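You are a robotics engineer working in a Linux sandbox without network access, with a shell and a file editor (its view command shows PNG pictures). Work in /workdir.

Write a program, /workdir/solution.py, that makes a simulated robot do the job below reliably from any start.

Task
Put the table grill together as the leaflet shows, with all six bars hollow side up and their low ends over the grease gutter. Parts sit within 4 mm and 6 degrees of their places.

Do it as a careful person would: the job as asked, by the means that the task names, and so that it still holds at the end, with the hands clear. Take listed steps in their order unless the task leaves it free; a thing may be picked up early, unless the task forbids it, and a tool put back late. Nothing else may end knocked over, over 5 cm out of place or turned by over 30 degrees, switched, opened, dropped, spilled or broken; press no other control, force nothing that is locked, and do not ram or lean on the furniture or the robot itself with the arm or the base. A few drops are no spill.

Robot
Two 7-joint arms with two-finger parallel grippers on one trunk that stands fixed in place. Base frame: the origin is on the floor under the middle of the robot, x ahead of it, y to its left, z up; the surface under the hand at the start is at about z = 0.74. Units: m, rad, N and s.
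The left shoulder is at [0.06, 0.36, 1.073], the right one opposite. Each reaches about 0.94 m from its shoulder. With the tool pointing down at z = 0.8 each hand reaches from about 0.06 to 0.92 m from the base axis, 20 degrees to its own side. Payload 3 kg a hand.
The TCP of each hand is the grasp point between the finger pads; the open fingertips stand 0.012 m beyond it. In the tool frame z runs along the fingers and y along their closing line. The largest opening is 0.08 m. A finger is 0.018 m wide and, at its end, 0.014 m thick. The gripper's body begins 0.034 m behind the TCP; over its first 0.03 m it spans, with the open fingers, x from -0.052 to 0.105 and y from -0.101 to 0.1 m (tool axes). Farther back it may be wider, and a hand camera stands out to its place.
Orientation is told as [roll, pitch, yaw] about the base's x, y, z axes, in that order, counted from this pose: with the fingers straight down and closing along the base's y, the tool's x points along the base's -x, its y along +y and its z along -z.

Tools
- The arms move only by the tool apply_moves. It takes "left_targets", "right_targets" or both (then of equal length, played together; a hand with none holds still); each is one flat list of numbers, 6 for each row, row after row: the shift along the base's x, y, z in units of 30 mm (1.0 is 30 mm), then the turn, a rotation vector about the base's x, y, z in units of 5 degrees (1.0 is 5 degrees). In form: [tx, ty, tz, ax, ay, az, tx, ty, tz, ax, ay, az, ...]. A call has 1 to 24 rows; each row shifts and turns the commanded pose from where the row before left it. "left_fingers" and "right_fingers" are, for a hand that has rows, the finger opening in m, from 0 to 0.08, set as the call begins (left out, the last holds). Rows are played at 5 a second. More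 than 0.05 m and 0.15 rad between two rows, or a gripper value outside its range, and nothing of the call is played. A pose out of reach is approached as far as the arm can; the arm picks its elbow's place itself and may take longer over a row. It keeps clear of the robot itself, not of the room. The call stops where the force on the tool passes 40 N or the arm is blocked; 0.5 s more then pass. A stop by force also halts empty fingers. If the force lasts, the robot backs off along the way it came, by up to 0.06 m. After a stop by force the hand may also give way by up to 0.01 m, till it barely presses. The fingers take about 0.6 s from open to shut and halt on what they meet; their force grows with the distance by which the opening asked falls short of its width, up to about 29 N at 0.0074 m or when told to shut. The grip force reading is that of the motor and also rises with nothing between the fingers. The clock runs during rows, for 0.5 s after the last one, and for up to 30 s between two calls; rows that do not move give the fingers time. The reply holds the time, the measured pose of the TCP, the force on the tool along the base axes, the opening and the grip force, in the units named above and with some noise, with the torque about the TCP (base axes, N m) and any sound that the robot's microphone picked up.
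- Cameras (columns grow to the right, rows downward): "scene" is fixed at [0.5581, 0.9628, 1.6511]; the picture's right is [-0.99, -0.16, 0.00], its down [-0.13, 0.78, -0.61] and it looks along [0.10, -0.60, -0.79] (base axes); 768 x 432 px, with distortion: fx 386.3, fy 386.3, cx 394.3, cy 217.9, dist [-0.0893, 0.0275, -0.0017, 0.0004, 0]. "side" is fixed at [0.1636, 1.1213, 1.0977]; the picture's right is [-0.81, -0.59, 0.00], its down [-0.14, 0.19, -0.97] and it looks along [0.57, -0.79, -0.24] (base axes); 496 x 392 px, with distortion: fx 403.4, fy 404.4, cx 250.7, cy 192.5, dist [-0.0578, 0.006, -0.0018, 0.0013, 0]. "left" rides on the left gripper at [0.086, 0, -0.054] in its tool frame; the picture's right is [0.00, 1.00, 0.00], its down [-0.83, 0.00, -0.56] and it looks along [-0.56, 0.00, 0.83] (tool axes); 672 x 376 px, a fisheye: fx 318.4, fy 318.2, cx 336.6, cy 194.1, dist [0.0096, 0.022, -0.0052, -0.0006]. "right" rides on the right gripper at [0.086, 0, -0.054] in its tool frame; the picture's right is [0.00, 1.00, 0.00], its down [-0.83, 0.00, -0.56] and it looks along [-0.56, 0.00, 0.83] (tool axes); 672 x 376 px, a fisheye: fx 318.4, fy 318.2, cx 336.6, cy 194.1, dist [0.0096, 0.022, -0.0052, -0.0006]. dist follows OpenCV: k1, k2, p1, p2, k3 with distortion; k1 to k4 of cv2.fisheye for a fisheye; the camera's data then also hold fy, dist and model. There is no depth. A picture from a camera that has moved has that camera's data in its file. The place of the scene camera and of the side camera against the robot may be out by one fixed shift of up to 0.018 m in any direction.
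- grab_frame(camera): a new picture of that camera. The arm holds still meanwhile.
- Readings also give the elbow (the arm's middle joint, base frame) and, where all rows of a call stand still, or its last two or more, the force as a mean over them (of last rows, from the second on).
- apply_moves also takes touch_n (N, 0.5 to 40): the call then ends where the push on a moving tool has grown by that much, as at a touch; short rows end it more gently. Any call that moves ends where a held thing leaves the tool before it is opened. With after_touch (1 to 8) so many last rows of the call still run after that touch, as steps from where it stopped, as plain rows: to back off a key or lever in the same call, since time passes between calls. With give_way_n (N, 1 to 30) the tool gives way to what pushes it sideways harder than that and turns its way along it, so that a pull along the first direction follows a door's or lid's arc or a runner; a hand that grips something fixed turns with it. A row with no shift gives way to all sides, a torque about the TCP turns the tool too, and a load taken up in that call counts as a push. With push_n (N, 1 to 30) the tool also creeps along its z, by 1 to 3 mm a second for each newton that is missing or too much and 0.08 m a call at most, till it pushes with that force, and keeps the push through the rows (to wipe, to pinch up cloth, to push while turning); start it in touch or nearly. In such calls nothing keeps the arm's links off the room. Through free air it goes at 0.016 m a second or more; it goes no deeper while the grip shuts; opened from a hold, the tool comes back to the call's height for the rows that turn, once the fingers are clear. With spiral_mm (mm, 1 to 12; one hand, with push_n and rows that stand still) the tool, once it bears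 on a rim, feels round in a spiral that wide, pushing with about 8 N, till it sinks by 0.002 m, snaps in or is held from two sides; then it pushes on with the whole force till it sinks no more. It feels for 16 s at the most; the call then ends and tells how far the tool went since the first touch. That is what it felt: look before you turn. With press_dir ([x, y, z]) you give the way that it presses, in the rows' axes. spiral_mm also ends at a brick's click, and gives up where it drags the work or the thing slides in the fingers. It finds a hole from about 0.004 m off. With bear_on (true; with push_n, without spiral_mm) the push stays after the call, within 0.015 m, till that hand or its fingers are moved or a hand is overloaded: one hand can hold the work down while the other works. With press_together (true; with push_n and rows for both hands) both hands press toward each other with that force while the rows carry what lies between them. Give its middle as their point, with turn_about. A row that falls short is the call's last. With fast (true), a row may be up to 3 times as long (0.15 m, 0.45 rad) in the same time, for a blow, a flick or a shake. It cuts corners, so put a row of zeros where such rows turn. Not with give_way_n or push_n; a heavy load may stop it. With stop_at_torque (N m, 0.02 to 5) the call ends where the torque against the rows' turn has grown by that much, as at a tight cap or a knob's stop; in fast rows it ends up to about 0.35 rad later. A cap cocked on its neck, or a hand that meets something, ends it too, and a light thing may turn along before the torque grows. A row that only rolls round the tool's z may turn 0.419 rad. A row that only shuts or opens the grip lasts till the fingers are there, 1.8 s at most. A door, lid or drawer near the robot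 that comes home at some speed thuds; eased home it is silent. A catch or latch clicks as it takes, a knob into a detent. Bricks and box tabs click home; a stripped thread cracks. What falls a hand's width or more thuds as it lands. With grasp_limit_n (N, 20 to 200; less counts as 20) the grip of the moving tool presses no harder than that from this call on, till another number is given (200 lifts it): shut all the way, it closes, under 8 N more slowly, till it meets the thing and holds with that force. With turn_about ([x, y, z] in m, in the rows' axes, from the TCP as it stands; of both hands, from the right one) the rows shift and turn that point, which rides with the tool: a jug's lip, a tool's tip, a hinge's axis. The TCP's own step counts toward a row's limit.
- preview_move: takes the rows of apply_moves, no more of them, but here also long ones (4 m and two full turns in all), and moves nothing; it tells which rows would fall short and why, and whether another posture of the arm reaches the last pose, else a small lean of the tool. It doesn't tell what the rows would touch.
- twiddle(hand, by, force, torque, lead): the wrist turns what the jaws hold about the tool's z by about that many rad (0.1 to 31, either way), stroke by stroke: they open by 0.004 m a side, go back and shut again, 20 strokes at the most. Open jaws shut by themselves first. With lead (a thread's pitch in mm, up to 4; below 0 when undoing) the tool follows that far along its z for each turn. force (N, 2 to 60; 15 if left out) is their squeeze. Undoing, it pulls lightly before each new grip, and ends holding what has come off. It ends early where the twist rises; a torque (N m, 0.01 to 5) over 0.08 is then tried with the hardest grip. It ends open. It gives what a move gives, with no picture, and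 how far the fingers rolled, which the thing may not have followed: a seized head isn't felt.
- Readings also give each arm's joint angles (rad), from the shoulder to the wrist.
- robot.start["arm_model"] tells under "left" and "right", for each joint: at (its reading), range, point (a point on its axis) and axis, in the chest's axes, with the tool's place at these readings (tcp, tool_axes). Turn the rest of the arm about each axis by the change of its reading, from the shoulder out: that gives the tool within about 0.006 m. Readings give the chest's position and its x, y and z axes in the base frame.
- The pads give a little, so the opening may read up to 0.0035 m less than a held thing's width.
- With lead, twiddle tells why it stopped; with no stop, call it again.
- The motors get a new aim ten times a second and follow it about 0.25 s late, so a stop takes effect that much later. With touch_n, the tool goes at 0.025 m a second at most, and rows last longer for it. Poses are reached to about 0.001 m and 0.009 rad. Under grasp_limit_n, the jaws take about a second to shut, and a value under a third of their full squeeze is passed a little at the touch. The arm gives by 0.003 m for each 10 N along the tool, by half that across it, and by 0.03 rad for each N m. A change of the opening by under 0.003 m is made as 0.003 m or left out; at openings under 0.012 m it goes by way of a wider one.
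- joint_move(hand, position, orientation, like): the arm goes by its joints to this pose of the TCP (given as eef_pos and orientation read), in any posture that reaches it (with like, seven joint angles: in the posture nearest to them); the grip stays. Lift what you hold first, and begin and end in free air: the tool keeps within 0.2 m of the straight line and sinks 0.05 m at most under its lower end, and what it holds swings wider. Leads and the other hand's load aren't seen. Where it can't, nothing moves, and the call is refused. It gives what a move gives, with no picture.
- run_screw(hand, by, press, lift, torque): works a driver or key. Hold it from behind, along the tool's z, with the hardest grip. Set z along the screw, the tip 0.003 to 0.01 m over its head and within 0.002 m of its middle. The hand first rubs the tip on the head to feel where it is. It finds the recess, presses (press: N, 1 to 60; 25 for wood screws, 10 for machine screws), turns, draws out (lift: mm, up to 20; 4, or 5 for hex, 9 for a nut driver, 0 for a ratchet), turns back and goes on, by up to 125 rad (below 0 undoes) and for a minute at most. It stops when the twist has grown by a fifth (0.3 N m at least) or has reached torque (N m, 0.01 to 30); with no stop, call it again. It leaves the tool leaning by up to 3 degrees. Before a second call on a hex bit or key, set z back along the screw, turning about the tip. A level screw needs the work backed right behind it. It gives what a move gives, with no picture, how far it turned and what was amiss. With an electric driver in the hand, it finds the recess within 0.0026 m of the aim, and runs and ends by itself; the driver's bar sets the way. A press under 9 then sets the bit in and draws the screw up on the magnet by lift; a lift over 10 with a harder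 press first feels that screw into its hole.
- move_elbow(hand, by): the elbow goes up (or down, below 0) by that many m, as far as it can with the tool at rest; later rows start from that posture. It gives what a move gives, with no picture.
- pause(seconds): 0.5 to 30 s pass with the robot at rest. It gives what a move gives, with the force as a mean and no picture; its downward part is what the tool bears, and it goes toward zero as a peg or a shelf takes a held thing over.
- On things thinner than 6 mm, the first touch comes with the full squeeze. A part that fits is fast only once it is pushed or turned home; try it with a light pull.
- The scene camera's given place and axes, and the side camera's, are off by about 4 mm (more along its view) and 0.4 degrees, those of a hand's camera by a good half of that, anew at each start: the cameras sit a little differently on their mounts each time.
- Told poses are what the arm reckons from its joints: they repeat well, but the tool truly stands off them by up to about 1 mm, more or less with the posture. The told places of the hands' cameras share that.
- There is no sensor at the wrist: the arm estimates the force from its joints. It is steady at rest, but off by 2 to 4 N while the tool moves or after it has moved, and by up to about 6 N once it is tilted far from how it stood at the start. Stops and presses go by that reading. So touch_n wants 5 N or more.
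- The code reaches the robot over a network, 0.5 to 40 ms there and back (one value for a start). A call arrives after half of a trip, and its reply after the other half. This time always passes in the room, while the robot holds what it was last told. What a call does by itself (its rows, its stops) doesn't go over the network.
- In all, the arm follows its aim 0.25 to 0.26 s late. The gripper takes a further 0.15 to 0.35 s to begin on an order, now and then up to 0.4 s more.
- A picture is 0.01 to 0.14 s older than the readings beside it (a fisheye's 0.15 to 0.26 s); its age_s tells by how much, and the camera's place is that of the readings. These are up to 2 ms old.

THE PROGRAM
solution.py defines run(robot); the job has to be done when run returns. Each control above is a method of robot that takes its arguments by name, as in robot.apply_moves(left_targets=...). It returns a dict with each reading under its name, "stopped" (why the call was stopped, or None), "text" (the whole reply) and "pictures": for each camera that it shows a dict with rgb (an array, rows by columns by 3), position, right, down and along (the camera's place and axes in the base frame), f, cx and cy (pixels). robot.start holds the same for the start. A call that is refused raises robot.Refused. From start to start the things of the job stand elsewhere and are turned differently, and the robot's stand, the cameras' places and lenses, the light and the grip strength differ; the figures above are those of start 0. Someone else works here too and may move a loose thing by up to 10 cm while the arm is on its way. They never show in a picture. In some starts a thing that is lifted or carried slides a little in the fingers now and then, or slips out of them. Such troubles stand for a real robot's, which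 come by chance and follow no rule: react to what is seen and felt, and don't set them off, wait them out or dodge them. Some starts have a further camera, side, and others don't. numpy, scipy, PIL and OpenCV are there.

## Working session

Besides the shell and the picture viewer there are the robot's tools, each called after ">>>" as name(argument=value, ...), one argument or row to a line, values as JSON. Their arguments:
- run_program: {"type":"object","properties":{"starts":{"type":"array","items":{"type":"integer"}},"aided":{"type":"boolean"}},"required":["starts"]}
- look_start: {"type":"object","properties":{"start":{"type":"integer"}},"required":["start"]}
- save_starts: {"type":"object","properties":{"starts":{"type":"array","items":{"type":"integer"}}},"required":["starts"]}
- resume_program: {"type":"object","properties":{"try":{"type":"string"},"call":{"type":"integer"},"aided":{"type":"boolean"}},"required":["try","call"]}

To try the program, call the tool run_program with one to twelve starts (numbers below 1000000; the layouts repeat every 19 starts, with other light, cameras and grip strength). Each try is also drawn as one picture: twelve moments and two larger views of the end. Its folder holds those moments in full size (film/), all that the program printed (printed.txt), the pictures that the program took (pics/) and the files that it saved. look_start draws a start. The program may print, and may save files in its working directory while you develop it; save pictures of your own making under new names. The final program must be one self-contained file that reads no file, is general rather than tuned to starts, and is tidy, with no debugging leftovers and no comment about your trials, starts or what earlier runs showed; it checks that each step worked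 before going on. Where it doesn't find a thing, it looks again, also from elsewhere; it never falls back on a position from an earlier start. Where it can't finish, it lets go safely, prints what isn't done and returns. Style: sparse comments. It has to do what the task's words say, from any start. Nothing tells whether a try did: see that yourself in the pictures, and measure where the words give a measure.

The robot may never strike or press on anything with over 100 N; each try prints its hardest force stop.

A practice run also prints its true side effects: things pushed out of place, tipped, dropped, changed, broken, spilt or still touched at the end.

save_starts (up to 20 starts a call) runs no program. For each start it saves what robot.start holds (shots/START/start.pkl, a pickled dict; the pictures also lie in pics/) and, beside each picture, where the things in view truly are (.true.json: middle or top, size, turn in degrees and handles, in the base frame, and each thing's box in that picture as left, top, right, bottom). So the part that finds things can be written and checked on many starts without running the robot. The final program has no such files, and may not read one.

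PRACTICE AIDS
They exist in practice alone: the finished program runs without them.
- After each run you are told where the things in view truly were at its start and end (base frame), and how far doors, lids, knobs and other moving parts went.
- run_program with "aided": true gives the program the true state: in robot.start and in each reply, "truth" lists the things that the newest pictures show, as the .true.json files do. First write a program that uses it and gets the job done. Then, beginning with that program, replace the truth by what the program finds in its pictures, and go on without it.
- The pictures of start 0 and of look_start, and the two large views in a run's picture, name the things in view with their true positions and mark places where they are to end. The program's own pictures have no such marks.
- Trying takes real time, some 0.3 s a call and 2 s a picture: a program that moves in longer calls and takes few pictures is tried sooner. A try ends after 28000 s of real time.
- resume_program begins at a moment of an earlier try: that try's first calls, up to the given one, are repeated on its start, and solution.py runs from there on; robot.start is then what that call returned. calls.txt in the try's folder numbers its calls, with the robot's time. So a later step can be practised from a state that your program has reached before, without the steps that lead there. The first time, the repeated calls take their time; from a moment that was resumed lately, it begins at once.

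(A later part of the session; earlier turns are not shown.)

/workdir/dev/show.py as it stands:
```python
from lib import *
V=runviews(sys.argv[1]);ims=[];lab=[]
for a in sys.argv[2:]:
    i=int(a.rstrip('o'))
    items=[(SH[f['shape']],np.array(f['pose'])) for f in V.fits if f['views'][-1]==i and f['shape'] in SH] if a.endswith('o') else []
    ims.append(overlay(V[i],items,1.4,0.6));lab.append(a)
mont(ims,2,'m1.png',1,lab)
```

```bash
cd /workdir; cut -c1-190 runs/013_start8/trace.txt | grep -v "play.*ok" | head -150
```

```text
survey  call 0 t 0 cpu 1
     fit brazier v [2, 3, 4, 5] d [ 2.2  0.1 -0.7] [-0.  -0.  -0.4] sup 0.83 0.80 n 1129 err [0.1 0.1 0.2 0.  0.  0.1]
     fit brazier v [2, 3, 4, 5] d [ 2.9 -3.3 -0.5] [0. 0. 0.] sup 0.23 0.17 n 915 err [0.2 0.2 0.3 0.  0.  0.1]
     fit brazier v [2, 3, 4, 5] d [-0.9 -1.8  0.2] [ 0.  -0.  -0.2] sup 0.23 0.35 n 479 err [0.3 0.2 0.3 0.  0.  0.2]
     fit brazier v [2, 3, 4, 5] d [-13.4  -1.5  -0.4] [-0.  -0.  -0.9] sup 0.43 0.46 n 1138 err [0.2 0.2 0.2 0.  0.  0.1]
     fit brazier v [2, 3, 4, 5] d [4.3 3.4 0.2] [ 0.  -0.  -3.4] sup 0.27 0.35 n 1144 err [0.2 0.2 0.3 0.  0.  0.1]
     fit barset v [2, 3, 4, 5] d [-0.4  1.1 -0.6] [ 0.  -0.   0.6] sup 0.86 0.95 n 1561 err [0.1 0.1 0.1 0.  0.  0. ]
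     fit barset v [2, 3, 4, 5] d [-0.4  5.5  0.4] [-0.   0.   0.7] sup 0.49 0.44 n 1587 err [0.1 0.1 0.1 0.  0.  0.1]
     fit barset v [2, 3, 4, 5] d [ -3.  -19.7  -0.5] [ 0.  -0.   0.6] sup 0.70 0.73 n 1574 err [0.2 0.1 0.1 0.  0.  0.1]
     fit barset v [2, 3, 4, 5] d [-1.2  1.9 -0.5] [ 0.  -0.   0.6] sup 0.74 0.83 n 1519 err [0.1 0.1 0.1 0.  0.  0.1]
     fit barset v [2, 3, 4, 5] d [-0.4 -0.1 -0.6] [-0.   0.   0.5] sup 0.73 0.80 n 1594 err [0.1 0.1 0.1 0.  0.  0. ]
     fit railset v [2, 3, 4, 5] d [ 0.1  2.9 -1.5] [ 0.  -0.   0.6] sup 0.87 0.92 n 1155 err [0.1 0.1 0.1 0.  0.  0.1]
     fit railset v [2, 3, 4, 5] d [ 1.3 -1.9 -0. ] [ 0.   0.  -0.2] sup 0.26 0.26 n 570 err [0.4 0.4 0.5 0.  0.  0.1]
     fit railset v [2, 3, 4, 5] d [-9.2 14.8  0.3] [-0.  -0.  -0.3] sup 0.25 0.25 n 550 err [0.5 0.5 0.4 0.  0.  0.2]
     fit railset v [2, 3, 4, 5] d [-4.4 -0.9 -0.8] [-0.   0.  -2.4] sup 0.47 0.53 n 1182 err [0.2 0.1 0.2 0.  0.  0.1]
     fit railset v [2, 3, 4, 5] d [ 2.2 -1.6 -0.1] [ 0.  -0.  -0.2] sup 0.25 0.25 n 532 err [0.3 0.5 0.4 0.  0.  0.2]
     fit pan v [2, 3, 4, 5] d [ 0.  -0.8 -0.6] [-0.  -0.  -0.1] sup 0.65 0.63 n 412 err [0.3 0.2 0.4 0.  0.  0.1]
     fit pan v [2, 3, 4, 5] d [-8.   1.7 -0.4] [ 0.  -0.  -0.3] sup 0.46 0.40 n 376 err [0.5 0.2 0.4 0.  0.  0.2]
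     fit pan v [2, 3, 4, 5] d [-1.1 -1.5 -0. ] [-0.   0.  -0.2] sup 0.36 0.36 n 295 err [0.5 0.2 0.5 0.  0.  0.2]
     fit pan v [2, 3, 4, 5] d [ 0.6 -2.3  0.1] [-0.  -0.  -0.1] sup 0.33 0.33 n 308 err [0.2 0.4 0.4 0.  0.  0.2]
     fit pan v [2, 3, 4, 5] d [ 1.   0.3 -0. ] [ 0. -0.  0.] sup 0.30 0.28 n 401 err [0.3 0.2 0.5 0.  0.  0.2]
     fit gutter v [2, 3, 4, 5] d [ 2.4 -3.7 -1.1] [ 0. -0. -1.] sup 0.75 0.83 n 310 err [0.3 0.1 0.2 0.  0.  0.1]
     fit gutter v [2, 3, 4, 5] d [ 1.6  0.9 -0. ] [ 0.  -0.  -0.3] sup 0.54 0.54 n 139 err [0.9 0.6 0.5 0.  0.  0.3]
     fit gutter v [2, 3, 4, 5] d [-3.  -1.4 -0. ] [-0.   0.  -0.4] sup 0.49 0.49 n 172 err [1.4 0.6 0.5 0.  0.  0.3]
     fit gutter v [2, 3, 4, 5] d [-0.7  2.   0. ] [ 0.   0.  -0.4] sup 0.48 0.48 n 215 err [1.2 0.6 0.5 0.  0.  0.3]
     fit gutter v [2, 3, 4, 5] d [ 3.6  1.7 -0. ] [ 0.  -0.  -0.4] sup 0.47 0.47 n 199 err [1.2 0.6 0.5 0.  0.  0.3]
arrange  call 12 t 42 cpu 13
drag left [-35. -81.  57.] [  0. 180.   0.] [720.2 136.1 739.3] [-0.  -0.  -0.4] call 12 t 61 cpu 18
     fit brazier+ v [6] d [ 0.7  0.8 -0.6] [-0.   0.  -0.1] sup 0.84 0.84 n 252 err [0.1 0.1 0.3 0.  0.  0.1]
     fit rail stand+ v [6] d [-1.  -1.8 -1.7] [ 0.  -0.  -0.1] sup 0.92 0.92 n 432 err [0.2 0.3 0.4 0.  0.  0.1]
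     fit bar stand+ v [6] d [ 2.1 -1.   1.9] [ 0.   0.  -0.2] sup 0.79 0.79 n 346 err [0.3 0.5 0.5 0.  0.  0.1]
     fit gutter+ v [6] d [-3.9  0.1 -0. ] [-0.   0.  -0.1] sup 0.75 0.75 n 67 err [0.6 0.2 0.1 0.  0.  0.2]
     fit brazier+ v [6, 7] d [ 0.  0. -0.] [-0.  0. -0.] sup 0.58 0.07 n 383 err [0.1 0.1 0.2 0.  0.  0.1]
!! Trouble the brazier is no longer where it was
find brazier call 18 t 79 cpu 19
     fit brazier+ v [8, 9] d [-0.4 -0.  -1. ] [-0.   0.  -0.7] sup 0.89 0.87 n 550 err [0.1 0.1 0.2 0.  0.  0. ]
     fit brazier+ v [8, 9] d [-1.4  1.6  0. ] [-0.   0.  -2.5] sup 0.22 0.20 n 530 err [0.2 0.2 0.4 0.  0.  0.1]
     fit brazier+ v [8, 9] d [ 4.9 -2.1 -0.8] [-0.   0.   2.1] sup 0.43 0.45 n 446 err [0.3 0.1 0.2 0.  0.  0.1]
     fit brazier+ v [8, 9] d [-1.3  7.8 -0.1] [-0.   0.   0.7] sup 0.23 0.21 n 555 err [0.3 0.2 0.3 0.  0.  0.1]
     fit brazier+ v [8, 9] d [ 0.1  0.4 -0.6] [ 0.   0.  -0.9] sup 0.26 0.25 n 537 err [0.1 0.4 0.3 0.  0.  0.1]
arrange  call 22 t 84 cpu 20
drag left [-116.    0.   90.] [127.3 127.3   0. ] [702.5 130.8 739. ] [-0.   0.  -0.7] call 22 t 88 cpu 23
     fit brazier+ v [10] d [-1.7  4.1 -0.4] [ 0.  0. -0.] sup 0.97 0.97 n 287 err [0.1 0.1 0.2 0.  0.  0.1]
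     fit brazier+ v [10, 11] d [ 1.  -0.1  0.1] [ 0.   0.  -0.2] sup 0.87 0.79 n 480 err [0.1 0.1 0.2 0.  0.  0. ]
     fit brazier+ v [12] d [-2.2  3.5  0.1] [0.  0.  0.8] sup 0.97 0.97 n 290 err [0.1 0.1 0.1 0.  0.  0. ]
arrange  call 34 t 107 cpu 24
pick left coal pan [21.9 53.5 24.8] [179.3  -0.   15.7] berth(brazier 0 [ 0.  0. 24.] [  0.   0. 180.]) call 34 t 110 cpu 27
     fit pan+ v [13] d [ 3.4 -2.  -0. ] [-0.   0.   0.4] sup 0.59 0.59 n 160 err [0.2 0.2 0.1 0.  0.  0.1]
     fit pan+ v [13, 14] d [-0.3  1.1  0.1] [-0.  -0.   0.9] sup 0.71 0.70 n 272 err [0.1 0.1 0.1 0.  0.  0.1]
place left coal pan berth(brazier 0 [ 0.  0. 24.] [  0.   0. 180.]) call 43 t 126 cpu 27
     fit pan v [15] d [ 0.4  0.4 -1.5] [ 1.2 -0.1 -0. ] sup 0.68 0.68 n 82 err [0.1 0.1 0.6 0.3 0.3 0.1]
     fit pan v [15] d [ 0.5  0.2 -2. ] [ 0.7 -0.2 -0.1] sup 0.73 0.73 n 82 err [0.3 0.1 2.  1.1 0.3 0.2]
     fit brazier+ v [15] d [ 2.2 -2.3  0. ] [-0.  -0.   0.1] sup 0.82 0.82 n 147 err [0.1 0.2 0.4 0.  0.  0.1]
     fit pan v [16] d [-0.3 -0.1 -0.2] [ 0.1 -0.1  0. ] sup 0.78 0.78 n 82 err [0.1 0.1 0.6 0.3 0.3 0.1]
     fit pan v [16] d [-0.3 -0.3 -0.5] [-0.2 -0.1  0. ] sup 0.78 0.78 n 82 err [0.3 0.1 2.  1.  0.3 0.2]
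     fit brazier+ v [15, 16] d [0.1 0.5 0.3] [-0. -0. -0.] sup 0.62 0.80 n 282 err [0.1 0.1 0.3 0.  0.  0. ]
     fit pan v [17] d [-0.2 -0.1  1.1] [-0.8  0.2 -0. ] sup 0.74 0.74 n 80 err [0.2 0.1 0.6 0.3 0.2 0.1]
     fit pan v [17] d [-2.1  0.1  1.3] [-0.9  0.4 -0.3] sup 0.81 0.81 n 77 err [0.3 0.1 2.2 1.2 0.2 0.2]
     fit brazier+ v [16, 17] d [0.5 3.9 0.3] [ 0.  -0.  -0.1] sup 0.76 0.70 n 131 err [0.1 0.1 0.1 0.  0.  0.1]
     fit pan v [18] d [ 0.3  0.1 -1.1] [ 0.9 -0.2  0.1] sup 0.81 0.81 n 82 err [0.1 0.1 0.6 0.3 0.3 0.1]
     fit pan v [18] d [ 0.3 -0.1 -1.7] [ 0.4 -0.2  0.1] sup 0.81 0.81 n 82 err [0.3 0.1 2.  1.  0.3 0.2]
     fit brazier+ v [17, 18] d [-0.2 -3.7  0.3] [-0. -0. -0.] sup 0.80 0.91 n 114 err [0.1 0.1 0.2 0.  0.  0.1]
     fit pan v [19] d [-0.3 -0.3  1.3] [-1.   0.2 -0.1] sup 0.73 0.73 n 79 err [0.2 0.1 0.6 0.3 0.2 0.1]
     fit pan v [19] d [-2.2 -0.1  1.4] [-1.1  0.4 -0.3] sup 0.81 0.81 n 77 err [0.3 0.1 2.2 1.2 0.2 0.2]
     fit brazier+ v [18, 19] d [0.1 3.9 1.1] [ 0.   0.  -0.2] sup 0.71 0.61 n 134 err [0.1 0.1 0.1 0.  0.  0.1]
     fit pan v [20] d [ 0.4  0.7 -1.2] [ 0.9 -0.3  0.2] sup 0.76 0.76 n 82 err [0.1 0.1 0.6 0.3 0.3 0.1]
     fit pan v [20] d [ 1.3  0.2 -1.1] [-0.3 -2.3  0. ] sup 0.83 0.83 n 76 err [0.3 0.1 1.8 1.  0.3 0.2]
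     fit brazier+ v [19, 20] d [-0.1 -0.3  0.1] [ 0.  -0.  -0.1] sup 0.66 0.73 n 130 err [0.1 0.1 0.1 0.  0.  0.1]
     fit pan v [21] d [-0.3 -0.5  1.2] [-0.9  0.3 -0.3] sup 0.77 0.77 n 79 err [0.1 0.1 0.6 0.3 0.2 0.1]
     fit pan v [21] d [-2.4 -0.6  1. ] [-1.3  0.4 -0.4] sup 0.82 0.82 n 79 err [0.3 0.1 2.2 1.2 0.2 0.2]
     fit brazier+ v [20, 21] d [-0.   0.4 -0.2] [-0.  0.  0.] sup 0.57 0.49 n 136 err [0.1 0.1 0.1 0.  0.  0.1]
let_go left coal pan berth(brazier 0 [ 0.  0. 24.] [  0.   0. 180.]) call 63 t 167 cpu 28
inspect left ['coal pan'] call 65 t 170 cpu 28
     fit brazier+ v [22] d [-0.8 -5.2 -1.9] [-0.   0.   0.3] sup 0.80 0.80 n 286 err [0.1 0.1 0.2 0.  0.  0.1]
     fit pan v [22] d [-0.1 -5.6  0.2] [ 0.  -0.  -0.4] sup 0.98 0.98 n 140 err [0.1 0.1 0.2 0.  0.  0.1]
     fit brazier+ v [22, 23] d [-1.2  0.6 -0. ] [-0.  -0.   0.3] sup 0.87 0.90 n 589 err [0.1 0.1 0.1 0.  0.  0. ]
     fit pan v [22, 23] d [-0.9  0.2 -0.4] [ 0.  -0.  -0.2] sup 0.92 0.85 n 291 err [0.1 0.1 0.2 0.  0.  0.1]
  => error coal pan 0 [ 1.   5.4 -0.2] [-0.   0.  -0.6]
pick left coal pan [21.9 53.5 24.8] [179.3  -0.   15.7] berth(brazier 0 [ 0.  0. 24.] [  0.   0. 180.]) call 69 t 175 cpu 29
     fit brazier+ v [24] d [ 0.8 -0.4  0.6] [ 0.   0.  -0.1] sup 0.97 0.97 n 239 err [0.1 0.1 0.2 0.  0.  0.1]
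     fit brazier+ v [24, 25] d [ 0.1  0.  -0.1] [-0.  0. -0.] sup 0.74 0.35 n 375 err [0.1 0.1 0.1 0.  0.  0. ]
     fit pan v [24, 25] d [-2.4 -0.1  0.9] [-0.  0. -0.] sup 0.85 0.79 n 237 err [0.1 0.1 0.2 0.3 0.1 0.1]
place left coal pan berth(brazier 0 [ 0.  0. 24.] [  0.   0. 180.]) call 78 t 189 cpu 29
     fit pan v [26] d [ 1.5  0.4 -1.4] [ 1.2 -0.3  0.1] sup 0.68 0.68 n 81 err [0.1 0.1 0.6 0.3 0.3 0.1]
     fit pan v [26] d [ 1.5  0.3 -1.8] [ 0.9 -0.4  0.1] sup 0.69 0.69 n 81 err [0.3 0.1 2.1 1.1 0.3 0.2]
     fit brazier+ v [26] d [ 0.4  0.2 -0.4] [ 0. -0. -0.] sup 0.76 0.76 n 143 err [0.1 0.2 0.4 0.  0.  0.1]
     fit pan v [27] d [ 0.4 -0.1 -0.2] [ 0.1 -0.  -0. ] sup 0.76 0.76 n 81 err [0.1 0.1 0.6 0.3 0.3 0.1]
     fit pan v [27] d [ 0.4 -0.6 -1. ] [-0.6  0.  -0.1] sup 0.81 0.81 n 80 err [0.2 0.1 2.1 1.1 0.3 0.2]
     fit brazier+ v [26, 27] d [ 0.   0.4 -0.3] [-0. -0. -0.] sup 0.58 0.87 n 275 err [0.1 0.1 0.3 0.  0.  0.1]
     fit pan v [28] d [-0.1 -0.3  0.9] [-0.8  0.2 -0.1] sup 0.67 0.67 n 78 err [0.2 0.1 0.6 0.3 0.2 0.1]
     fit pan v [28] d [-2.1 -0.1  0.9] [-1.   0.3 -0.4] sup 0.78 0.78 n 80 err [0.3 0.1 2.1 1.1 0.2 0.2]
     fit brazier+ v [27, 28] d [0.5 0.8 1.6] [ 0.  -0.  -0.1] sup 0.71 0.68 n 131 err [0.1 0.1 0.1 0.  0.  0.1]
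let_go left coal pan berth(brazier 0 [ 0.  0. 24.] [  0.   0. 180.]) call 86 t 204 cpu 30
inspect left ['coal pan'] call 88 t 206 cpu 30
     fit brazier+ v [29] d [-0.9 -1.9 -1.1] [-0.   0.   0.1] sup 0.95 0.95 n 280 err [0.1 0.1 0.2 0.  0.  0. ]
     fit pan v [29] d [0.1 0.  0.2] [ 0.   0.  -0.1] sup 0.98 0.98 n 138 err [0.1 0.1 0.2 0.  0.  0.1]
  => error coal pan 0 [-0.1 -0.   0.2] [-0.  -0.  -0.1]
pick left rail [ 0. -0. 30.] [180.  -0.   0.] berth(brazier 0 [ 0. 60. 70.] [  0.   0. 180.]) call 90 t 208 cpu 30
     fit rail stand+ v [30] d [0.7 0.4 1.7] [ 0. -0. -0.] sup 0.84 0.84 n 349 err [0.1 0.1 0.3 0.  0.  0.1]
     fit rail stand+ v [30, 31] d [-0.1 -0.1 -0.6] [ 0.  0. -0.] sup 0.67 0.40 n 555 err [0.1 0.1 0.2 0.  0.  0. ]
     fit rail v [30, 31] d [ 0.1 -0.5  1.1] [ 0.7  0.  -0.1] sup 0.63 0.92 n 282 err [0.4 0.4 0.4 0.6 0.2 0. ]
place left rail berth(brazier 0 [ 0. 60. 70.] [  0.   0. 180.]) call 99 t 223 cpu 31
     fit rail v [32] d [ 0.5 -0.2  0.2] [ 0.3  0.1 -0.4] sup 0.96 0.96 n 65 err [0.3 0.1 0.3 0.6 0.3 0.1]
     fit rail v [32] d [ 0.7 -0.3  0.4] [ 0.3  0.1 -0.3] sup 0.96 0.96 n 65 err [0.3 0.1 0.3 0.7 0.4 0.1]
     fit brazier+ v [32] d [ 0.2  0.6 -0.4] [-0.  0. -0.] sup 0.91 0.91 n 228 err [0.2 0.1 0.2 0.  0.  0.1]
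     fit rail v [33] d [ 0.  -0.1  0.1] [-0.5 -0.1  0. ] sup 0.97 0.97 n 63 err [0.2 0.1 0.3 0.6 0.3 0.1]
     fit rail v [33] d [ 0.1 -0.3  0.1] [-0.9 -0.2  0. ] sup 0.98 0.98 n 63 err [0.2 0.1 0.3 0.7 0.4 0.1]
     fit brazier+ v [32, 33] d [-0.   0.1  0.4] [-0.  0.  0.] sup 0.87 0.88 n 463 err [0.1 0.1 0.1 0.  0.  0. ]
     fit rail v [34] d [ 0.  -0.1 -0.1] [-0.   0.1 -0. ] sup 0.93 0.93 n 62 err [0.2 0.1 0.3 0.6 0.4 0.1]
     fit rail v [34] d [ 2.  -0.3  0.4] [-0.3 -1.9  0.2] sup 0.95 0.95 n 60 err [0.2 0.2 0.3 0.8 0.4 0.1]
     fit brazier+ v [33, 34] d [0.1 0.2 0.3] [0. 0. 0.] sup 0.84 0.78 n 364 err [0.2 0.1 0.1 0.  0.  0.1]
let_go left rail berth(brazier 0 [ 0. 60. 70.] [  0.   0. 180.]) call 107 t 240 cpu 31
inspect left ['rail'] call 109 t 242 cpu 31
     fit brazier+ v [35] d [-0.6 -0.9 -0.8] [-0.   0.   0.1] sup 0.89 0.89 n 475 err [0.1 0.1 0.2 0.  0.  0. ]
     fit rail v [35] d [ 0.4 -0.1 -0. ] [-0.1 -0.  -0. ] sup 0.95 0.95 n 185 err [0.3 0.3 0.3 0.4 0.  0.1]
  => error rail 0 [-0.4  0.1 -0. ] [ 0.1  0.  -0. ]
pick left rail [ 0. -0. 30.] [180.  -0.   0.] berth(brazier 1 [  0. -60.  62.] [  0.   0. 180.]) call 111 t 244 cpu 31
     fit rail stand+ v [36] d [ 0.6  1.4 -0.3] [ 0.   0.  -0.2] sup 0.92 0.92 n 284 err [0.1 0.1 0.4 0.  0.  0. ]
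     fit rail stand+ v [36, 37] d [-0.1  0.   0.3] [ 0.  0. -0.] sup 0.63 0.18 n 470 err [0.1 0.1 0.3 0.  0.  0. ]
!! Trouble the rail stand is no longer where it was
find rail stand call 116 t 251 cpu 32
     fit rail stand+ v [38, 39] d [ 0.9  0.  -0.6] [ 0.  -0.   0.3] sup 0.80 0.77 n 625 err [0.2 0.1 0.3 0.  0.  0.1]
     fit rail stand+ v [38, 39] d [-14.    0.8  -0.6] [ 0.  -0.   0.3] sup 0.81 0.77 n 625 err [0.2 0.1 0.3 0.  0.  0.1]
     fit rail stand+ v [38, 39] d [ 2.  -1.9 -0.1] [-0.   0.   0.3] sup 0.45 0.44 n 636 err [0.2 0.1 0.3 0.  0.  0.1]
     fit rail stand+ v [38, 39] d [-1.1  0.7 -0.4] [0.  0.  0.5] sup 0.29 0.23 n 654 err [0.4 0.1 0.4 0.  0.  0.1]
     fit rail stand+ v [38, 39] d [ 6.9  2.2 -0.5] [0.  0.  0.2] sup 0.55 0.52 n 616 err [0.3 0.1 0.3 0.  0.  0.1]
arrange  call 120 t 257 cpu 33
pick left rail [ 0. -0. 30.] [180.  -0.   0.] berth(brazier 1 [  0. -60.  62.] [  0.   0. 180.]) call 120 t 260 cpu 36
     fit rail stand+ v [40] d [-0.4 -1.5 -2. ] [0.  0.  0.1] sup 0.90 0.90 n 292 err [0.2 0.1 0.4 0.  0.  0.1]
     fit rail stand+ v [40, 41] d [-0.3 -0.1  0.6] [ 0. -0. -0.] sup 0.86 0.80 n 478 err [0.1 0.  0.2 0.  0.  0. ]
     fit rail v [40, 41] d [-1.2 -0.   0.8] [0.1 0.  0. ] sup 0.95 0.94 n 300 err [0.4 0.4 0.4 0.5 0.2 0. ]
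place left rail berth(brazier 1 [  0. -60.  62.] [  0.   0. 180.]) call 129 t 273 cpu 36
     fit rail v [42] d [-0.2 -0.3  0.6] [ 0.   0.2 -0.4] sup 0.97 0.97 n 64 err [0.3 0.1 0.3 0.6 0.4 0.1]
     fit rail v [42] d [-0.5 -0.4  0.8] [-0.2  0.6 -0.4] sup 0.96 0.96 n 64 err [0.4 0.1 0.4 0.7 0.5 0.1]
     fit brazier+ v [42] d [ 1.5  0.7 -0.6] [-0.  0. -0.] sup 0.90 0.90 n 329 err [0.1 0.1 0.1 0.  0.  0. ]
     fit rail v [43] d [-0.4 -0.1  0.3] [-0.1  0.3  0. ] sup 0.97 0.97 n 64 err [0.3 0.1 0.3 0.6 0.4 0.1]
     fit rail v [43] d [-0.8 -0.2  0.5] [-0.2  0.7  0. ] sup 0.97 0.97 n 64 err [0.4 0.1 0.4 0.7 0.5 0.1]
     fit brazier+ v [42, 43] d [-0.   0.2  0.1] [0. 0. 0.] sup 0.87 0.89 n 584 err [0.1 0.1 0.1 0.  0.  0. ]
     fit rail v [44] d [ 0.   0.  -0.2] [-0.5  0.1  0. ] sup 0.94 0.94 n 64 err [0.3 0.1 0.3 0.6 0.3 0.1]
     fit rail v [44] d [-0.  -0.  -0.3] [-0.6  0.1  0. ] sup 0.94 0.94 n 64 err [0.3 0.1 0.3 0.7 0.4 0.1]
     fit brazier+ v [43, 44] d [0.  0.3 0.2] [0. 0. 0.] sup 0.85 0.84 n 371 err [0.1 0.1 0.1 0.  0.  0. ]
let_go left rail berth(brazier 1 [  0. -60.  62.] [  0.   0. 180.]) call 137 t 291 cpu 37
inspect left ['rail', 'rail'] call 139 t 294 cpu 37
     fit brazier+ v [45] d [-1.5 -1.7  0.6] [ 0.  0. -0.] sup 0.96 0.96 n 494 err [0.1 0.1 0.2 0.  0.  0. ]
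     fit rail v [45] d [0.1 0.2 0. ] [0.4 0.  0.1] sup 0.93 0.93 n 149 err [0.3 0.2 0.3 0.3 0.  0.1]
     fit rail v [45] d [0.4 0.3 0. ] [-0.4 -0.   0. ] sup 0.97 0.97 n 157 err [0.3 0.1 0.3 0.2 0.  0.1]
  => error rail 0 [-0.5 -0.1 -0. ] [-0.3  0.   0. ]
  => error rail 1 [-0.4 -0.3  0. ] [0.4 0.  0. ]
pick left gutter [-36.   12.5  19. ] [  0. 180.   0.] berth(brazier 0 [  0.  -99.5  58. ] [  0.   0. 180.]) call 141 t 296 cpu 37
     fit gutter+ v [46] d [ 2.1  0.3 -0. ] [ 0.   0.  -0.1] sup 0.77 0.77 n 101 err [0.3 0.1 0.1 0.  0.  0.1]
```

View /workdir/runs/013_start8/film.png

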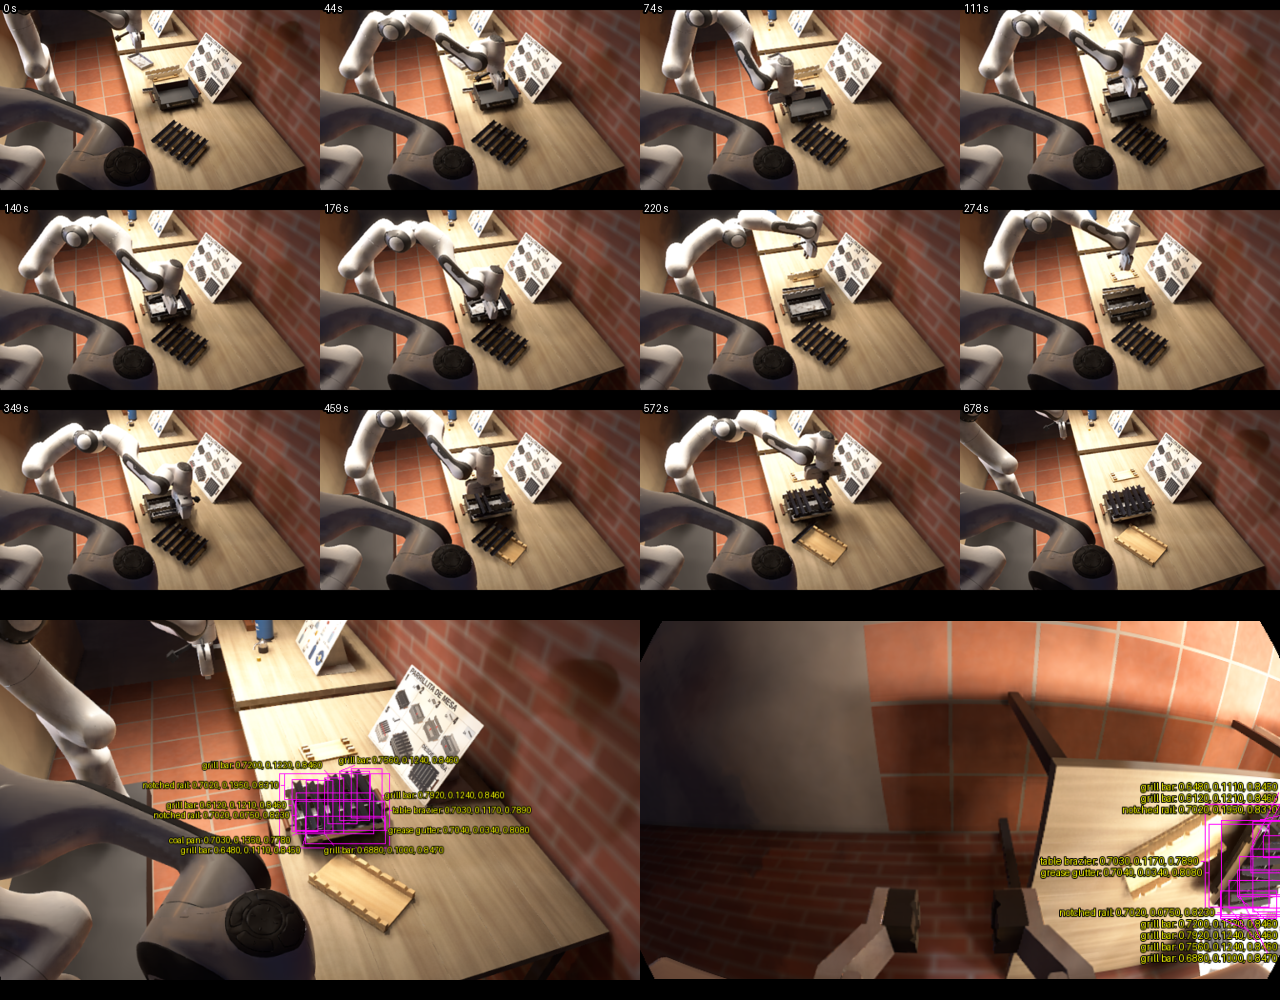

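```bash
cd /workdir; cut -c1-150 runs/013_start8/trace.txt | grep -v "play.*ok" | tail -n +151 | sed 's/ err .*//' | head -170
```

```text
     fit gutter+ v [46, 47] d [ 0.2 -0.1 -0. ] [0. 0. 0.] sup 0.56 0.26 n 171
!! Trouble the gutter is no longer where it was
find gutter call 146 t 302 cpu 37
     fit gutter+ v [48, 49] d [ 3.1 -3.7 -0.1] [ 0.  0. -1.] sup 0.63 0.59 n 253
     fit gutter+ v [48, 49] d [-0.4 -3.8 -0. ] [ 0.  -0.   0.2] sup 0.26 0.22 n 238
     fit gutter+ v [48, 49] d [ 2.8 -5.1 -0. ] [ 0.  -0.   0.2] sup 0.29 0.25 n 230
     fit gutter+ v [48, 49] d [ 1.4 -2.4  0.1] [0.  0.  1.2] sup 0.21 0.22 n 254
arrange  call 150 t 307 cpu 38
pick left gutter [-36.   12.5  19. ] [  0. 180.   0.] berth(brazier 0 [  0.  -99.5  58. ] [  0.   0. 180.]) call 150 t 310 cpu 40
     fit gutter+ v [50] d [-0.3  1.5 -0. ] [-0.  -0.  -0.2] sup 0.72 0.72 n 102
     fit gutter+ v [50, 51] d [ 1.6  0.1 -0. ] [-0. -0.  0.] sup 0.55 0.33 n 169
!! Trouble the gutter is no longer where it was
find gutter call 155 t 316 cpu 40
     fit gutter+ v [52, 53] d [ 0.6 -4.3 -0.1] [ 0.  0. -1.] sup 0.67 0.66 n 253
     fit gutter+ v [52, 53] d [ 1.1 -4.1 -0. ] [ 0.  -0.   0.2] sup 0.27 0.23 n 238
     fit gutter+ v [52, 53] d [ 3.6 -5.6 -0. ] [ 0.  -0.   0.3] sup 0.28 0.23 n 230
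     fit gutter+ v [52, 53] d [3.5 1.4 0. ] [0.  0.  0.8] sup 0.35 0.34 n 256
     fit gutter+ v [52, 53] d [-4.3 -1.7 -0. ] [ 0.  -0.   0.7] sup 0.35 0.35 n 256
arrange  call 159 t 321 cpu 41
pick left gutter [-36.   12.5  19. ] [  0. 180.   0.] berth(brazier 0 [  0.  -99.5  58. ] [  0.   0. 180.]) call 159 t 324 cpu 44
     fit gutter+ v [54] d [-0.1  1.1  0. ] [-0.  -0.  -0.2] sup 0.71 0.71 n 102
     fit gutter+ v [54, 55] d [ 1.   0.2 -0. ] [-0.  -0.  -0.2] sup 0.59 0.41 n 170
place left gutter berth(brazier 0 [  0.  -99.5  58. ] [  0.   0. 180.]) call 168 t 338 cpu 44
     fit gutter v [56] d [ 1.5 -0.6  0.8] [-0.3 -0.4  0.1] sup 0.58 0.58 n 46
     fit gutter v [56] d [-3.9  0.3  2.9] [ 0.  -0.2 -0.1] sup 0.57 0.57 n 46
     fit brazier+ v [56] d [2.1 5.2 0.2] [ 0. -0.  0.] sup 0.82 0.82 n 346
     fit gutter v [57] d [ 0.2 -0.1 -0.1] [-0.   0.1  0.4] sup 0.41 0.41 n 46
     fit gutter v [57] d [-5.5  0.4 -2. ] [1.4 3.4 0.1] sup 0.66 0.66 n 49
     fit brazier+ v [56, 57] d [-0.4 -0.   0. ] [ 0.  -0.  -0.2] sup 0.69 0.75 n 620
       stopped 176 stopped in row 4 (left hand): the force on the tool changed by as much as was asked; the commanded pose now lies on the row's line,
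       play 176 left STOP 7.0 miss [-0.2 -0.1 -3.5] [-0.1 -0.4  0.3] F [ 0.9 -0.7  2.8] w 2.7
     fit gutter v [58] d [-0.2 -0.7  1.1] [-0.5 -0.6  0.2] sup 0.73 0.73 n 49
     fit gutter v [58] d [-0.2 -0.2  2.6] [ 0.8 -1.4  0.2] sup 0.72 0.72 n 49
     fit brazier+ v [57, 58] d [-0.1 -1.   0.6] [ 0.  -0.   0.1] sup 0.77 0.77 n 314
     fit gutter v [59] d [ 0.1 -0.4  0.6] [-0.3 -0.3 -0.1] sup 0.68 0.68 n 51
     fit gutter v [59] d [ 0.5  0.4 -1.2] [ 1.7 -0.3 -0. ] sup 0.69 0.69 n 49
     fit brazier+ v [58, 59] d [0.5 0.1 0.3] [ 0.  -0.  -0.1] sup 0.77 0.82 n 267
     fit gutter v [60] d [ 0.2 -0.3 -0. ] [ 0.4 -0.9 -0.1] sup 0.69 0.69 n 51
     fit gutter v [60] d [ 0.3 -0.5  0.1] [-0.4 -1.2 -0.1] sup 0.70 0.70 n 51
     fit brazier+ v [59, 60] d [-0.1 -0.2  0. ] [ 0.  -0.   0.1] sup 0.79 0.77 n 274
let_go left gutter berth(brazier 0 [  0.  -99.5  58. ] [  0.   0. 180.]) call 184 t 373 cpu 45
inspect left ['gutter'] call 186 t 376 cpu 45
     fit brazier+ v [61] d [ 0.2  1.  -0.9] [0.  0.  0.2] sup 0.83 0.83 n 547
     fit gutter v [61] d [-0.3 -1.5  0. ] [ 0.  -0.  -0.8] sup 0.98 0.98 n 101
  => error gutter 0 [0.3 1.5 0. ] [-0.   0.  -0.8]
pick right bar [24.  -0.  19.5] [180.  -0.   0.] berth(brazier 1 [-54.  -12.   98.4] [  3.   3. -90.]) call 188 t 378 cpu 46
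     fit bar stand+ v [62] d [-3.8  0.3 -3.3] [0.  0.  0.1] sup 0.95 0.95 n 477
     fit bar stand+ v [62, 63] d [-0.1  0.1  0.8] [ 0. -0.  0.] sup 0.84 0.71 n 806
     fit bar v [62, 63] d [-0.1 -0.7 -0.9] [ 0.1 -0.2 -0.3] sup 0.83 0.88 n 173
place right bar berth(brazier 1 [-54.  -12.   98.4] [  3.   3. -90.]) call 199 t 397 cpu 46
     fit bar v [64] d [0.  1.1 0.4] [ 1.1 -0.3  0.3] sup 0.91 0.91 n 45
     fit bar v [64] d [0.1 1.7 0.5] [ 3.3 -0.3  0.2] sup 0.90 0.90 n 45
     fit brazier+ v [64] d [ 0.8 -3.6 -1.1] [ 0. -0. -0.] sup 0.93 0.93 n 499
     fit bar v [65] d [-0.2  0.6  0.1] [ 0.4  0.3 -0.1] sup 0.93 0.93 n 46
     fit bar v [65] d [-0.2  0.7  0.1] [ 1.1  0.3 -0.1] sup 0.92 0.92 n 46
     fit brazier+ v [64, 65] d [-0.2  0.3  0.5] [ 0. -0.  0.] sup 0.85 0.81 n 943
     fit bar v [66] d [ 0.  -0.4  0.2] [-0.4  0.2 -0.1] sup 0.90 0.90 n 46
     fit bar v [66] d [-0.  -0.5  0.7] [-1.2  0.5 -0.1] sup 0.92 0.92 n 45
     fit brazier+ v [65, 66] d [-0.3  0.2  0.2] [ 0.  -0.   0.1] sup 0.82 0.82 n 727
let_go right bar berth(brazier 1 [-54.  -12.   98.4] [  3.   3. -90.]) call 207 t 411 cpu 48
inspect right ['bar'] call 209 t 413 cpu 48
     fit brazier+ v [67] d [ 0.7  0.1 -0.8] [-0. -0. -0.] sup 0.87 0.87 n 630
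     fit bar v [67] d [ 1.7 -0.5  0.1] [ 0.  0. -0.] sup 0.93 0.93 n 96
  => error bar 1 [-1.7  0.5  0.1] [-0. -0. -0.]
pick right bar [24.  -0.  19.5] [180.  -0.   0.] berth(brazier 2 [-18.  -12.   98.4] [  3.   3. -90.]) call 211 t 415 cpu 48
     fit bar stand+ v [68] d [ 0.2  0.1 -0.4] [0.  0.  0.1] sup 0.94 0.94 n 402
     fit bar stand+ v [68, 69] d [-0.1 -0.1  0.2] [ 0. -0. -0.] sup 0.93 0.90 n 714
     fit bar v [68, 69] d [-0.  -0.  -0.2] [-0.3 -0.1 -0.1] sup 0.95 0.91 n 173
place right bar berth(brazier 2 [-18.  -12.   98.4] [  3.   3. -90.]) call 220 t 428 cpu 49
     fit bar v [70] d [-0.2  1.2 -0.3] [ 1.   0.2 -0.1] sup 0.82 0.82 n 46
     fit bar v [70] d [-0.2  2.1 -1. ] [ 4.3 -0.5 -0.2] sup 0.82 0.82 n 47
     fit brazier+ v [70] d [-0.5  0.2  0.2] [-0. -0. -0.] sup 0.91 0.91 n 494
     fit bar v [71] d [-0.4  0.7 -0.3] [ 0.6  0.2 -0.1] sup 0.86 0.86 n 47
     fit bar v [71] d [-0.3  1.1 -0.7] [ 2.2 -0.1 -0.2] sup 0.86 0.86 n 47
     fit brazier+ v [70, 71] d [-0.1  0.   0.2] [-0. -0. -0.] sup 0.84 0.83 n 999
     fit bar v [72] d [ 0.2 -0.  -0.1] [-0.1 -0.  -0.1] sup 0.78 0.78 n 47
     fit bar v [72] d [ 0.3 -0.1 -0.6] [-0.1 -0.4 -0. ] sup 0.78 0.78 n 48
     fit brazier+ v [71, 72] d [-0.3 -0.1  0.2] [-0. -0. -0.] sup 0.84 0.84 n 895
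let_go right bar berth(brazier 2 [-18.  -12.   98.4] [  3.   3. -90.]) call 228 t 441 cpu 50
inspect right ['bar', 'bar'] call 230 t 443 cpu 50
     fit brazier+ v [73] d [ 0.6 -0.5 -0.6] [ 0. -0. -0.] sup 0.90 0.90 n 656
     fit bar v [73] d [ 2.7 -0.4  0.1] [ 0.  0. -0.] sup 0.86 0.86 n 78
     fit bar v [73] d [ 0.2 -0.   0.1] [ 0.  0. -0.] sup 0.93 0.93 n 96
     fit brazier+ v [73, 74] d [-0.1 -0.2  0.2] [ 0. -0.  0.] sup 0.88 0.86 n 1284
     fit bar v [73, 74] d [-0.3 -0.3  0.1] [ 0.  0. -0.] sup 0.88 0.89 n 185
  => error bar 2 [-2.4  0.7  0.2] [-0. -0. -0.]
  => error bar 1 [-1.9  0.5  0.2] [-0.  -0.  -0.1]
nudge bar call 234 t 448 cpu 51
     fit brazier+ v [75] d [-3.4  1.   0.7] [ 0.  0. -0.] sup 0.86 0.86 n 435
inspect left ['bar'] call 242 t 460 cpu 51
     fit brazier+ v [76] d [-0.8  0.6 -0.5] [ 0.   0.  -0.1] sup 0.92 0.92 n 708
     fit bar v [76] d [ 0.2  0.2 -0.1] [-0.  0.  0.] sup 0.88 0.88 n 96
  => error bar 2 [-0.2  0.5  0.1] [-0. -0. -0.]
pick right bar [24.  -0.  19.5] [180.  -0.   0.] berth(brazier 0 [-90.  -12.   98.4] [  3.   3. -90.]) call 244 t 462 cpu 52
     fit bar stand+ v [77] d [ 0.6  1.4 -0.2] [ 0.  0. -0.] sup 0.96 0.96 n 326
     fit bar stand+ v [77, 78] d [-0.3  0.1  1. ] [ 0. -0.  0.] sup 0.89 0.79 n 559
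     fit bar v [77, 78] d [-0.2 -0.6 -1. ] [ 0.1 -0.3 -0.2] sup 0.87 0.84 n 173
place right bar berth(brazier 0 [-90.  -12.   98.4] [  3.   3. -90.]) call 254 t 476 cpu 52
     fit bar v [79] d [-0.7  1.2 -0.4] [ 1.   0.4 -0. ] sup 0.84 0.84 n 46
     fit bar v [79] d [-0.7  1.7 -0.6] [ 3.3  0.3 -0.1] sup 0.82 0.82 n 45
     fit brazier+ v [79] d [ 4.4 -1.2  0.5] [-0. -0.  0.] sup 0.93 0.93 n 473
     fit bar v [80] d [0.3 0.5 0.1] [ 0.4 -0.1  0. ] sup 0.90 0.90 n 46
     fit bar v [80] d [ 0.4  0.8 -0.1] [ 1.5 -0.4 -0. ] sup 0.91 0.91 n 46
     fit brazier+ v [79, 80] d [-0.4 -0.  -0. ] [-0.  -0.  -0.1] sup 0.80 0.78 n 949
     fit bar v [81] d [-0.4 -0.  -0.3] [-0.   0.1 -0. ] sup 0.90 0.90 n 46
     fit bar v [81] d [-0.3  0.  -0.8] [ 0.1 -0.3 -0. ] sup 0.88 0.88 n 46
     fit brazier+ v [80, 81] d [-0.2  0.1 -0.1] [ 0.  -0.  -0.1] sup 0.82 0.87 n 712
let_go right bar berth(brazier 0 [-90.  -12.   98.4] [  3.   3. -90.]) call 262 t 489 cpu 54
inspect right ['bar', 'bar', 'bar'] call 264 t 491 cpu 54
     fit brazier+ v [82] d [ 0.7 -0.1 -0.9] [-0.  -0.   0.2] sup 0.86 0.86 n 666
     fit bar v [82] d [ 1.7 -0.3  0.1] [ 0.  0. -0.] sup 0.90 0.90 n 106
     fit bar v [82] d [-0.1  0.1 -0.1] [-0. -0.  0.] sup 0.93 0.93 n 106
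     fit bar v [82] d [-0.2 -0.  -0. ] [ 0. -0. -0.] sup 0.93 0.93 n 96
  => error bar 0 [-1.7  0.3  0.1] [-0. -0. -0.]
  => error bar 2 [-0.2  0.5 -0. ] [-0. -0. -0.]
  => error bar 1 [-1.6  0.6  0.2] [-0.  -0.  -0.1]
pick left bar [24.  -0.  19.5] [180.  -0.   0.] berth(brazier 4 [ 54.  -12.   98.4] [ 3. -3. 90.]) call 266 t 493 cpu 54
     fit bar stand+ v [83] d [ 0.1  1.  -1. ] [ 0. -0. -0.] sup 0.93 0.93 n 225
     fit bar stand+ v [83, 84] d [-0.3 -0.2  1.3] [ 0. -0.  0.] sup 0.85 0.74 n 382
     fit bar v [83, 84] d [-0.  -0.4 -0.2] [-0.2 -0.5 -0.2] sup 0.89 0.76 n 177
place left bar berth(brazier 4 [ 54.  -12.   98.4] [ 3. -3. 90.]) call 276 t 507 cpu 55
     fit bar v [85] d [ 1.5  1.  -0.5] [ 1.  -0.4  0.1] sup 0.78 0.78 n 48
     fit bar v [85] d [ 1.7  1.7 -1.1] [ 3.6 -1.   0.1] sup 0.84 0.84 n 49
     fit brazier+ v [85] d [-4.2  1.3  1.5] [ 0.   0.  -0.2] sup 0.88 0.88 n 520
     fit bar v [86] d [-0.1  0.1 -0.5] [0.1 0.5 0.1] sup 0.81 0.81 n 48
     fit bar v [86] d [-0.2  0.2 -0.6] [0.2 0.6 0.1] sup 0.81 0.81 n 48
     fit brazier+ v [85, 86] d [0.2 0.1 0.4] [0. 0. 0.] sup 0.85 0.87 n 1019
     fit bar v [87] d [-0.1  0.1  0.2] [ 0.1  0.1 -0.1] sup 0.82 0.82 n 48
     fit bar v [87] d [-0.1  0.2  0.3] [ 0.2  0.2 -0.1] sup 0.82 0.82 n 48
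     fit brazier+ v [86, 87] d [ 0.1  0.1 -0.1] [ 0.  0. -0.] sup 0.85 0.85 n 792
let_go left bar berth(brazier 4 [ 54.  -12.   98.4] [ 3. -3. 90.]) call 285 t 522 cpu 56
inspect left ['bar', 'bar', 'bar', 'bar'] call 287 t 524 cpu 56
     fit brazier+ v [88] d [-0.7  0.1 -1.9] [0.  0.  0.1] sup 0.92 0.92 n 720
     fit bar v [88] d [ 0.8  0.1 -0.2] [ 0. -0. -0.] sup 0.92 0.92 n 106
     fit bar v [88] d [-0.5 -0.1 -0.1] [0. 0. 0.] sup 0.80 0.80 n 106
     fit bar v [88] d [0.3 0.1 0. ] [-0. -0.  0.] sup 0.83 0.83 n 96
     fit bar v [88] d [-0.2  0.3 -0.2] [-0.  0.  0.] sup 0.83 0.83 n 106
  => error bar 4 [ 0.8  0.1 -0.2] [ 0. -0. -0.]
  => error bar 0 [-1.1  0.5 -0. ] [-0. -0. -0.]
  => error bar 2 [-0.5  0.4  0. ] [-0. -0. -0.]
  => error bar 1 [-1.4  0.3  0. ] [-0.  -0.  -0.1]
pick left bar [24.  -0.  19.5] [180.  -0.   0.] berth(brazier 5 [ 90.  -12.   98.4] [ 3. -3. 90.]) call 289 t 526 cpu 57
     fit bar stand+ v [89] d [ 1.   1.  -1.1] [ 0.  -0.  -0.1] sup 0.90 0.90 n 151
     fit bar stand+ v [89, 90] d [-0.2 -1.1  0.3] [-0.  -0.  -0.2] sup 0.72 0.82 n 257
     fit bar v [89, 90] d [-0.6 -0.1 -0.6] [-0.1 -0.3  0.1] sup 0.67 0.80 n 177
place left bar berth(brazier 5 [ 90.  -12.   98.4] [ 3. -3. 90.]) call 298 t 539 cpu 57
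     fit bar v [91] d [ 1.7  1.3 -0.5] [1.2 0.1 0. ] sup 0.89 0.89 n 48
     fit bar v [91] d [ 1.8  1.9 -0.6] [ 3.3 -0.  -0. ] sup 0.89 0.89 n 48
     fit brazier+ v [91] d [0.4 0.1 1.9] [ 0.  0. -0.] sup 0.90 0.90 n 476
     fit bar v [92] d [ 0.2 -0.1  0.3] [-0.2 -0.1 -0.1] sup 0.86 0.86 n 47
     fit bar v [92] d [ 0.2 -0.2  0.5] [-0.5 -0.1 -0.1] sup 0.86 0.86 n 48
     fit brazier+ v [91, 92] d [0.3 0.1 0.2] [ 0. -0. -0.] sup 0.82 0.88 n 974
     fit bar v [93] d [-0.2  0.1  0.3] [ 0.1  0.1 -0. ] sup 0.83 0.83 n 48
     fit bar v [93] d [-0.2  0.2  0.5] [ 0.2  0.2 -0. ] sup 0.84 0.84 n 48
     fit brazier+ v [92, 93] d [ 0.1 -0.2  0. ] [ 0.   0.  -0.1] sup 0.86 0.85 n 738
let_go left bar berth(brazier 5 [ 90.  -12.   98.4] [ 3. -3. 90.]) call 307 t 554 cpu 59
inspect left ['bar', 'bar', 'bar', 'bar', 'bar'] call 309 t 556 cpu 59
     fit brazier+ v [94] d [-1.   0.3 -1.7] [0.  0.  0.1] sup 0.94 0.94 n 703
     fit bar v [94] d [ 0.9  0.1 -0.2] [-0. -0. -0.] sup 0.79 0.79 n 106
     fit bar v [94] d [-0.  -0.1 -0.2] [ 0. -0. -0.] sup 0.96 0.96 n 106
     fit bar v [94] d [-0.1 -0.2 -0. ] [0. 0. 0.] sup 0.89 0.89 n 106
     fit bar v [94] d [-0.1  0.2 -0.1] [-0.  0. -0.] sup 0.73 0.73 n 96
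     fit bar v [94] d [-0.1 -0.  -0.1] [0. 0. 0.] sup 0.90 0.90 n 106
  => error bar 5 [ 0.9  0.1 -0.2] [-0. -0. -0.]
  => error bar 4 [ 0.7 -0.  -0.4] [ 0. -0. -0.]
  => error bar 0 [-1.1  0.7 -0. ] [-0. -0.  0.]
  => error bar 2 [-0.4  0.2 -0.1] [ 0. -0. -0.]
  => error bar 1 [-1.3  0.3 -0.1] [-0.  -0.  -0.1]
pick right bar [26.1 -0.  19.3] [-179.3    0.    15.7] berth(brazier 3 [ 18.  -12.   98.4] [  3.   3. -90.]) call 311 t 559 cpu 59
     fit bar stand+ v [95] d [-0.4  1.3 -0.2] [0.  0.  0.4] sup 0.94 0.94 n 71
```

```bash
cd /workdir/dev; OMP_NUM_THREADS=1 python3 show.py 013_start8 6o 7o 36 37 16o 17o
```

```text
(no output)
```

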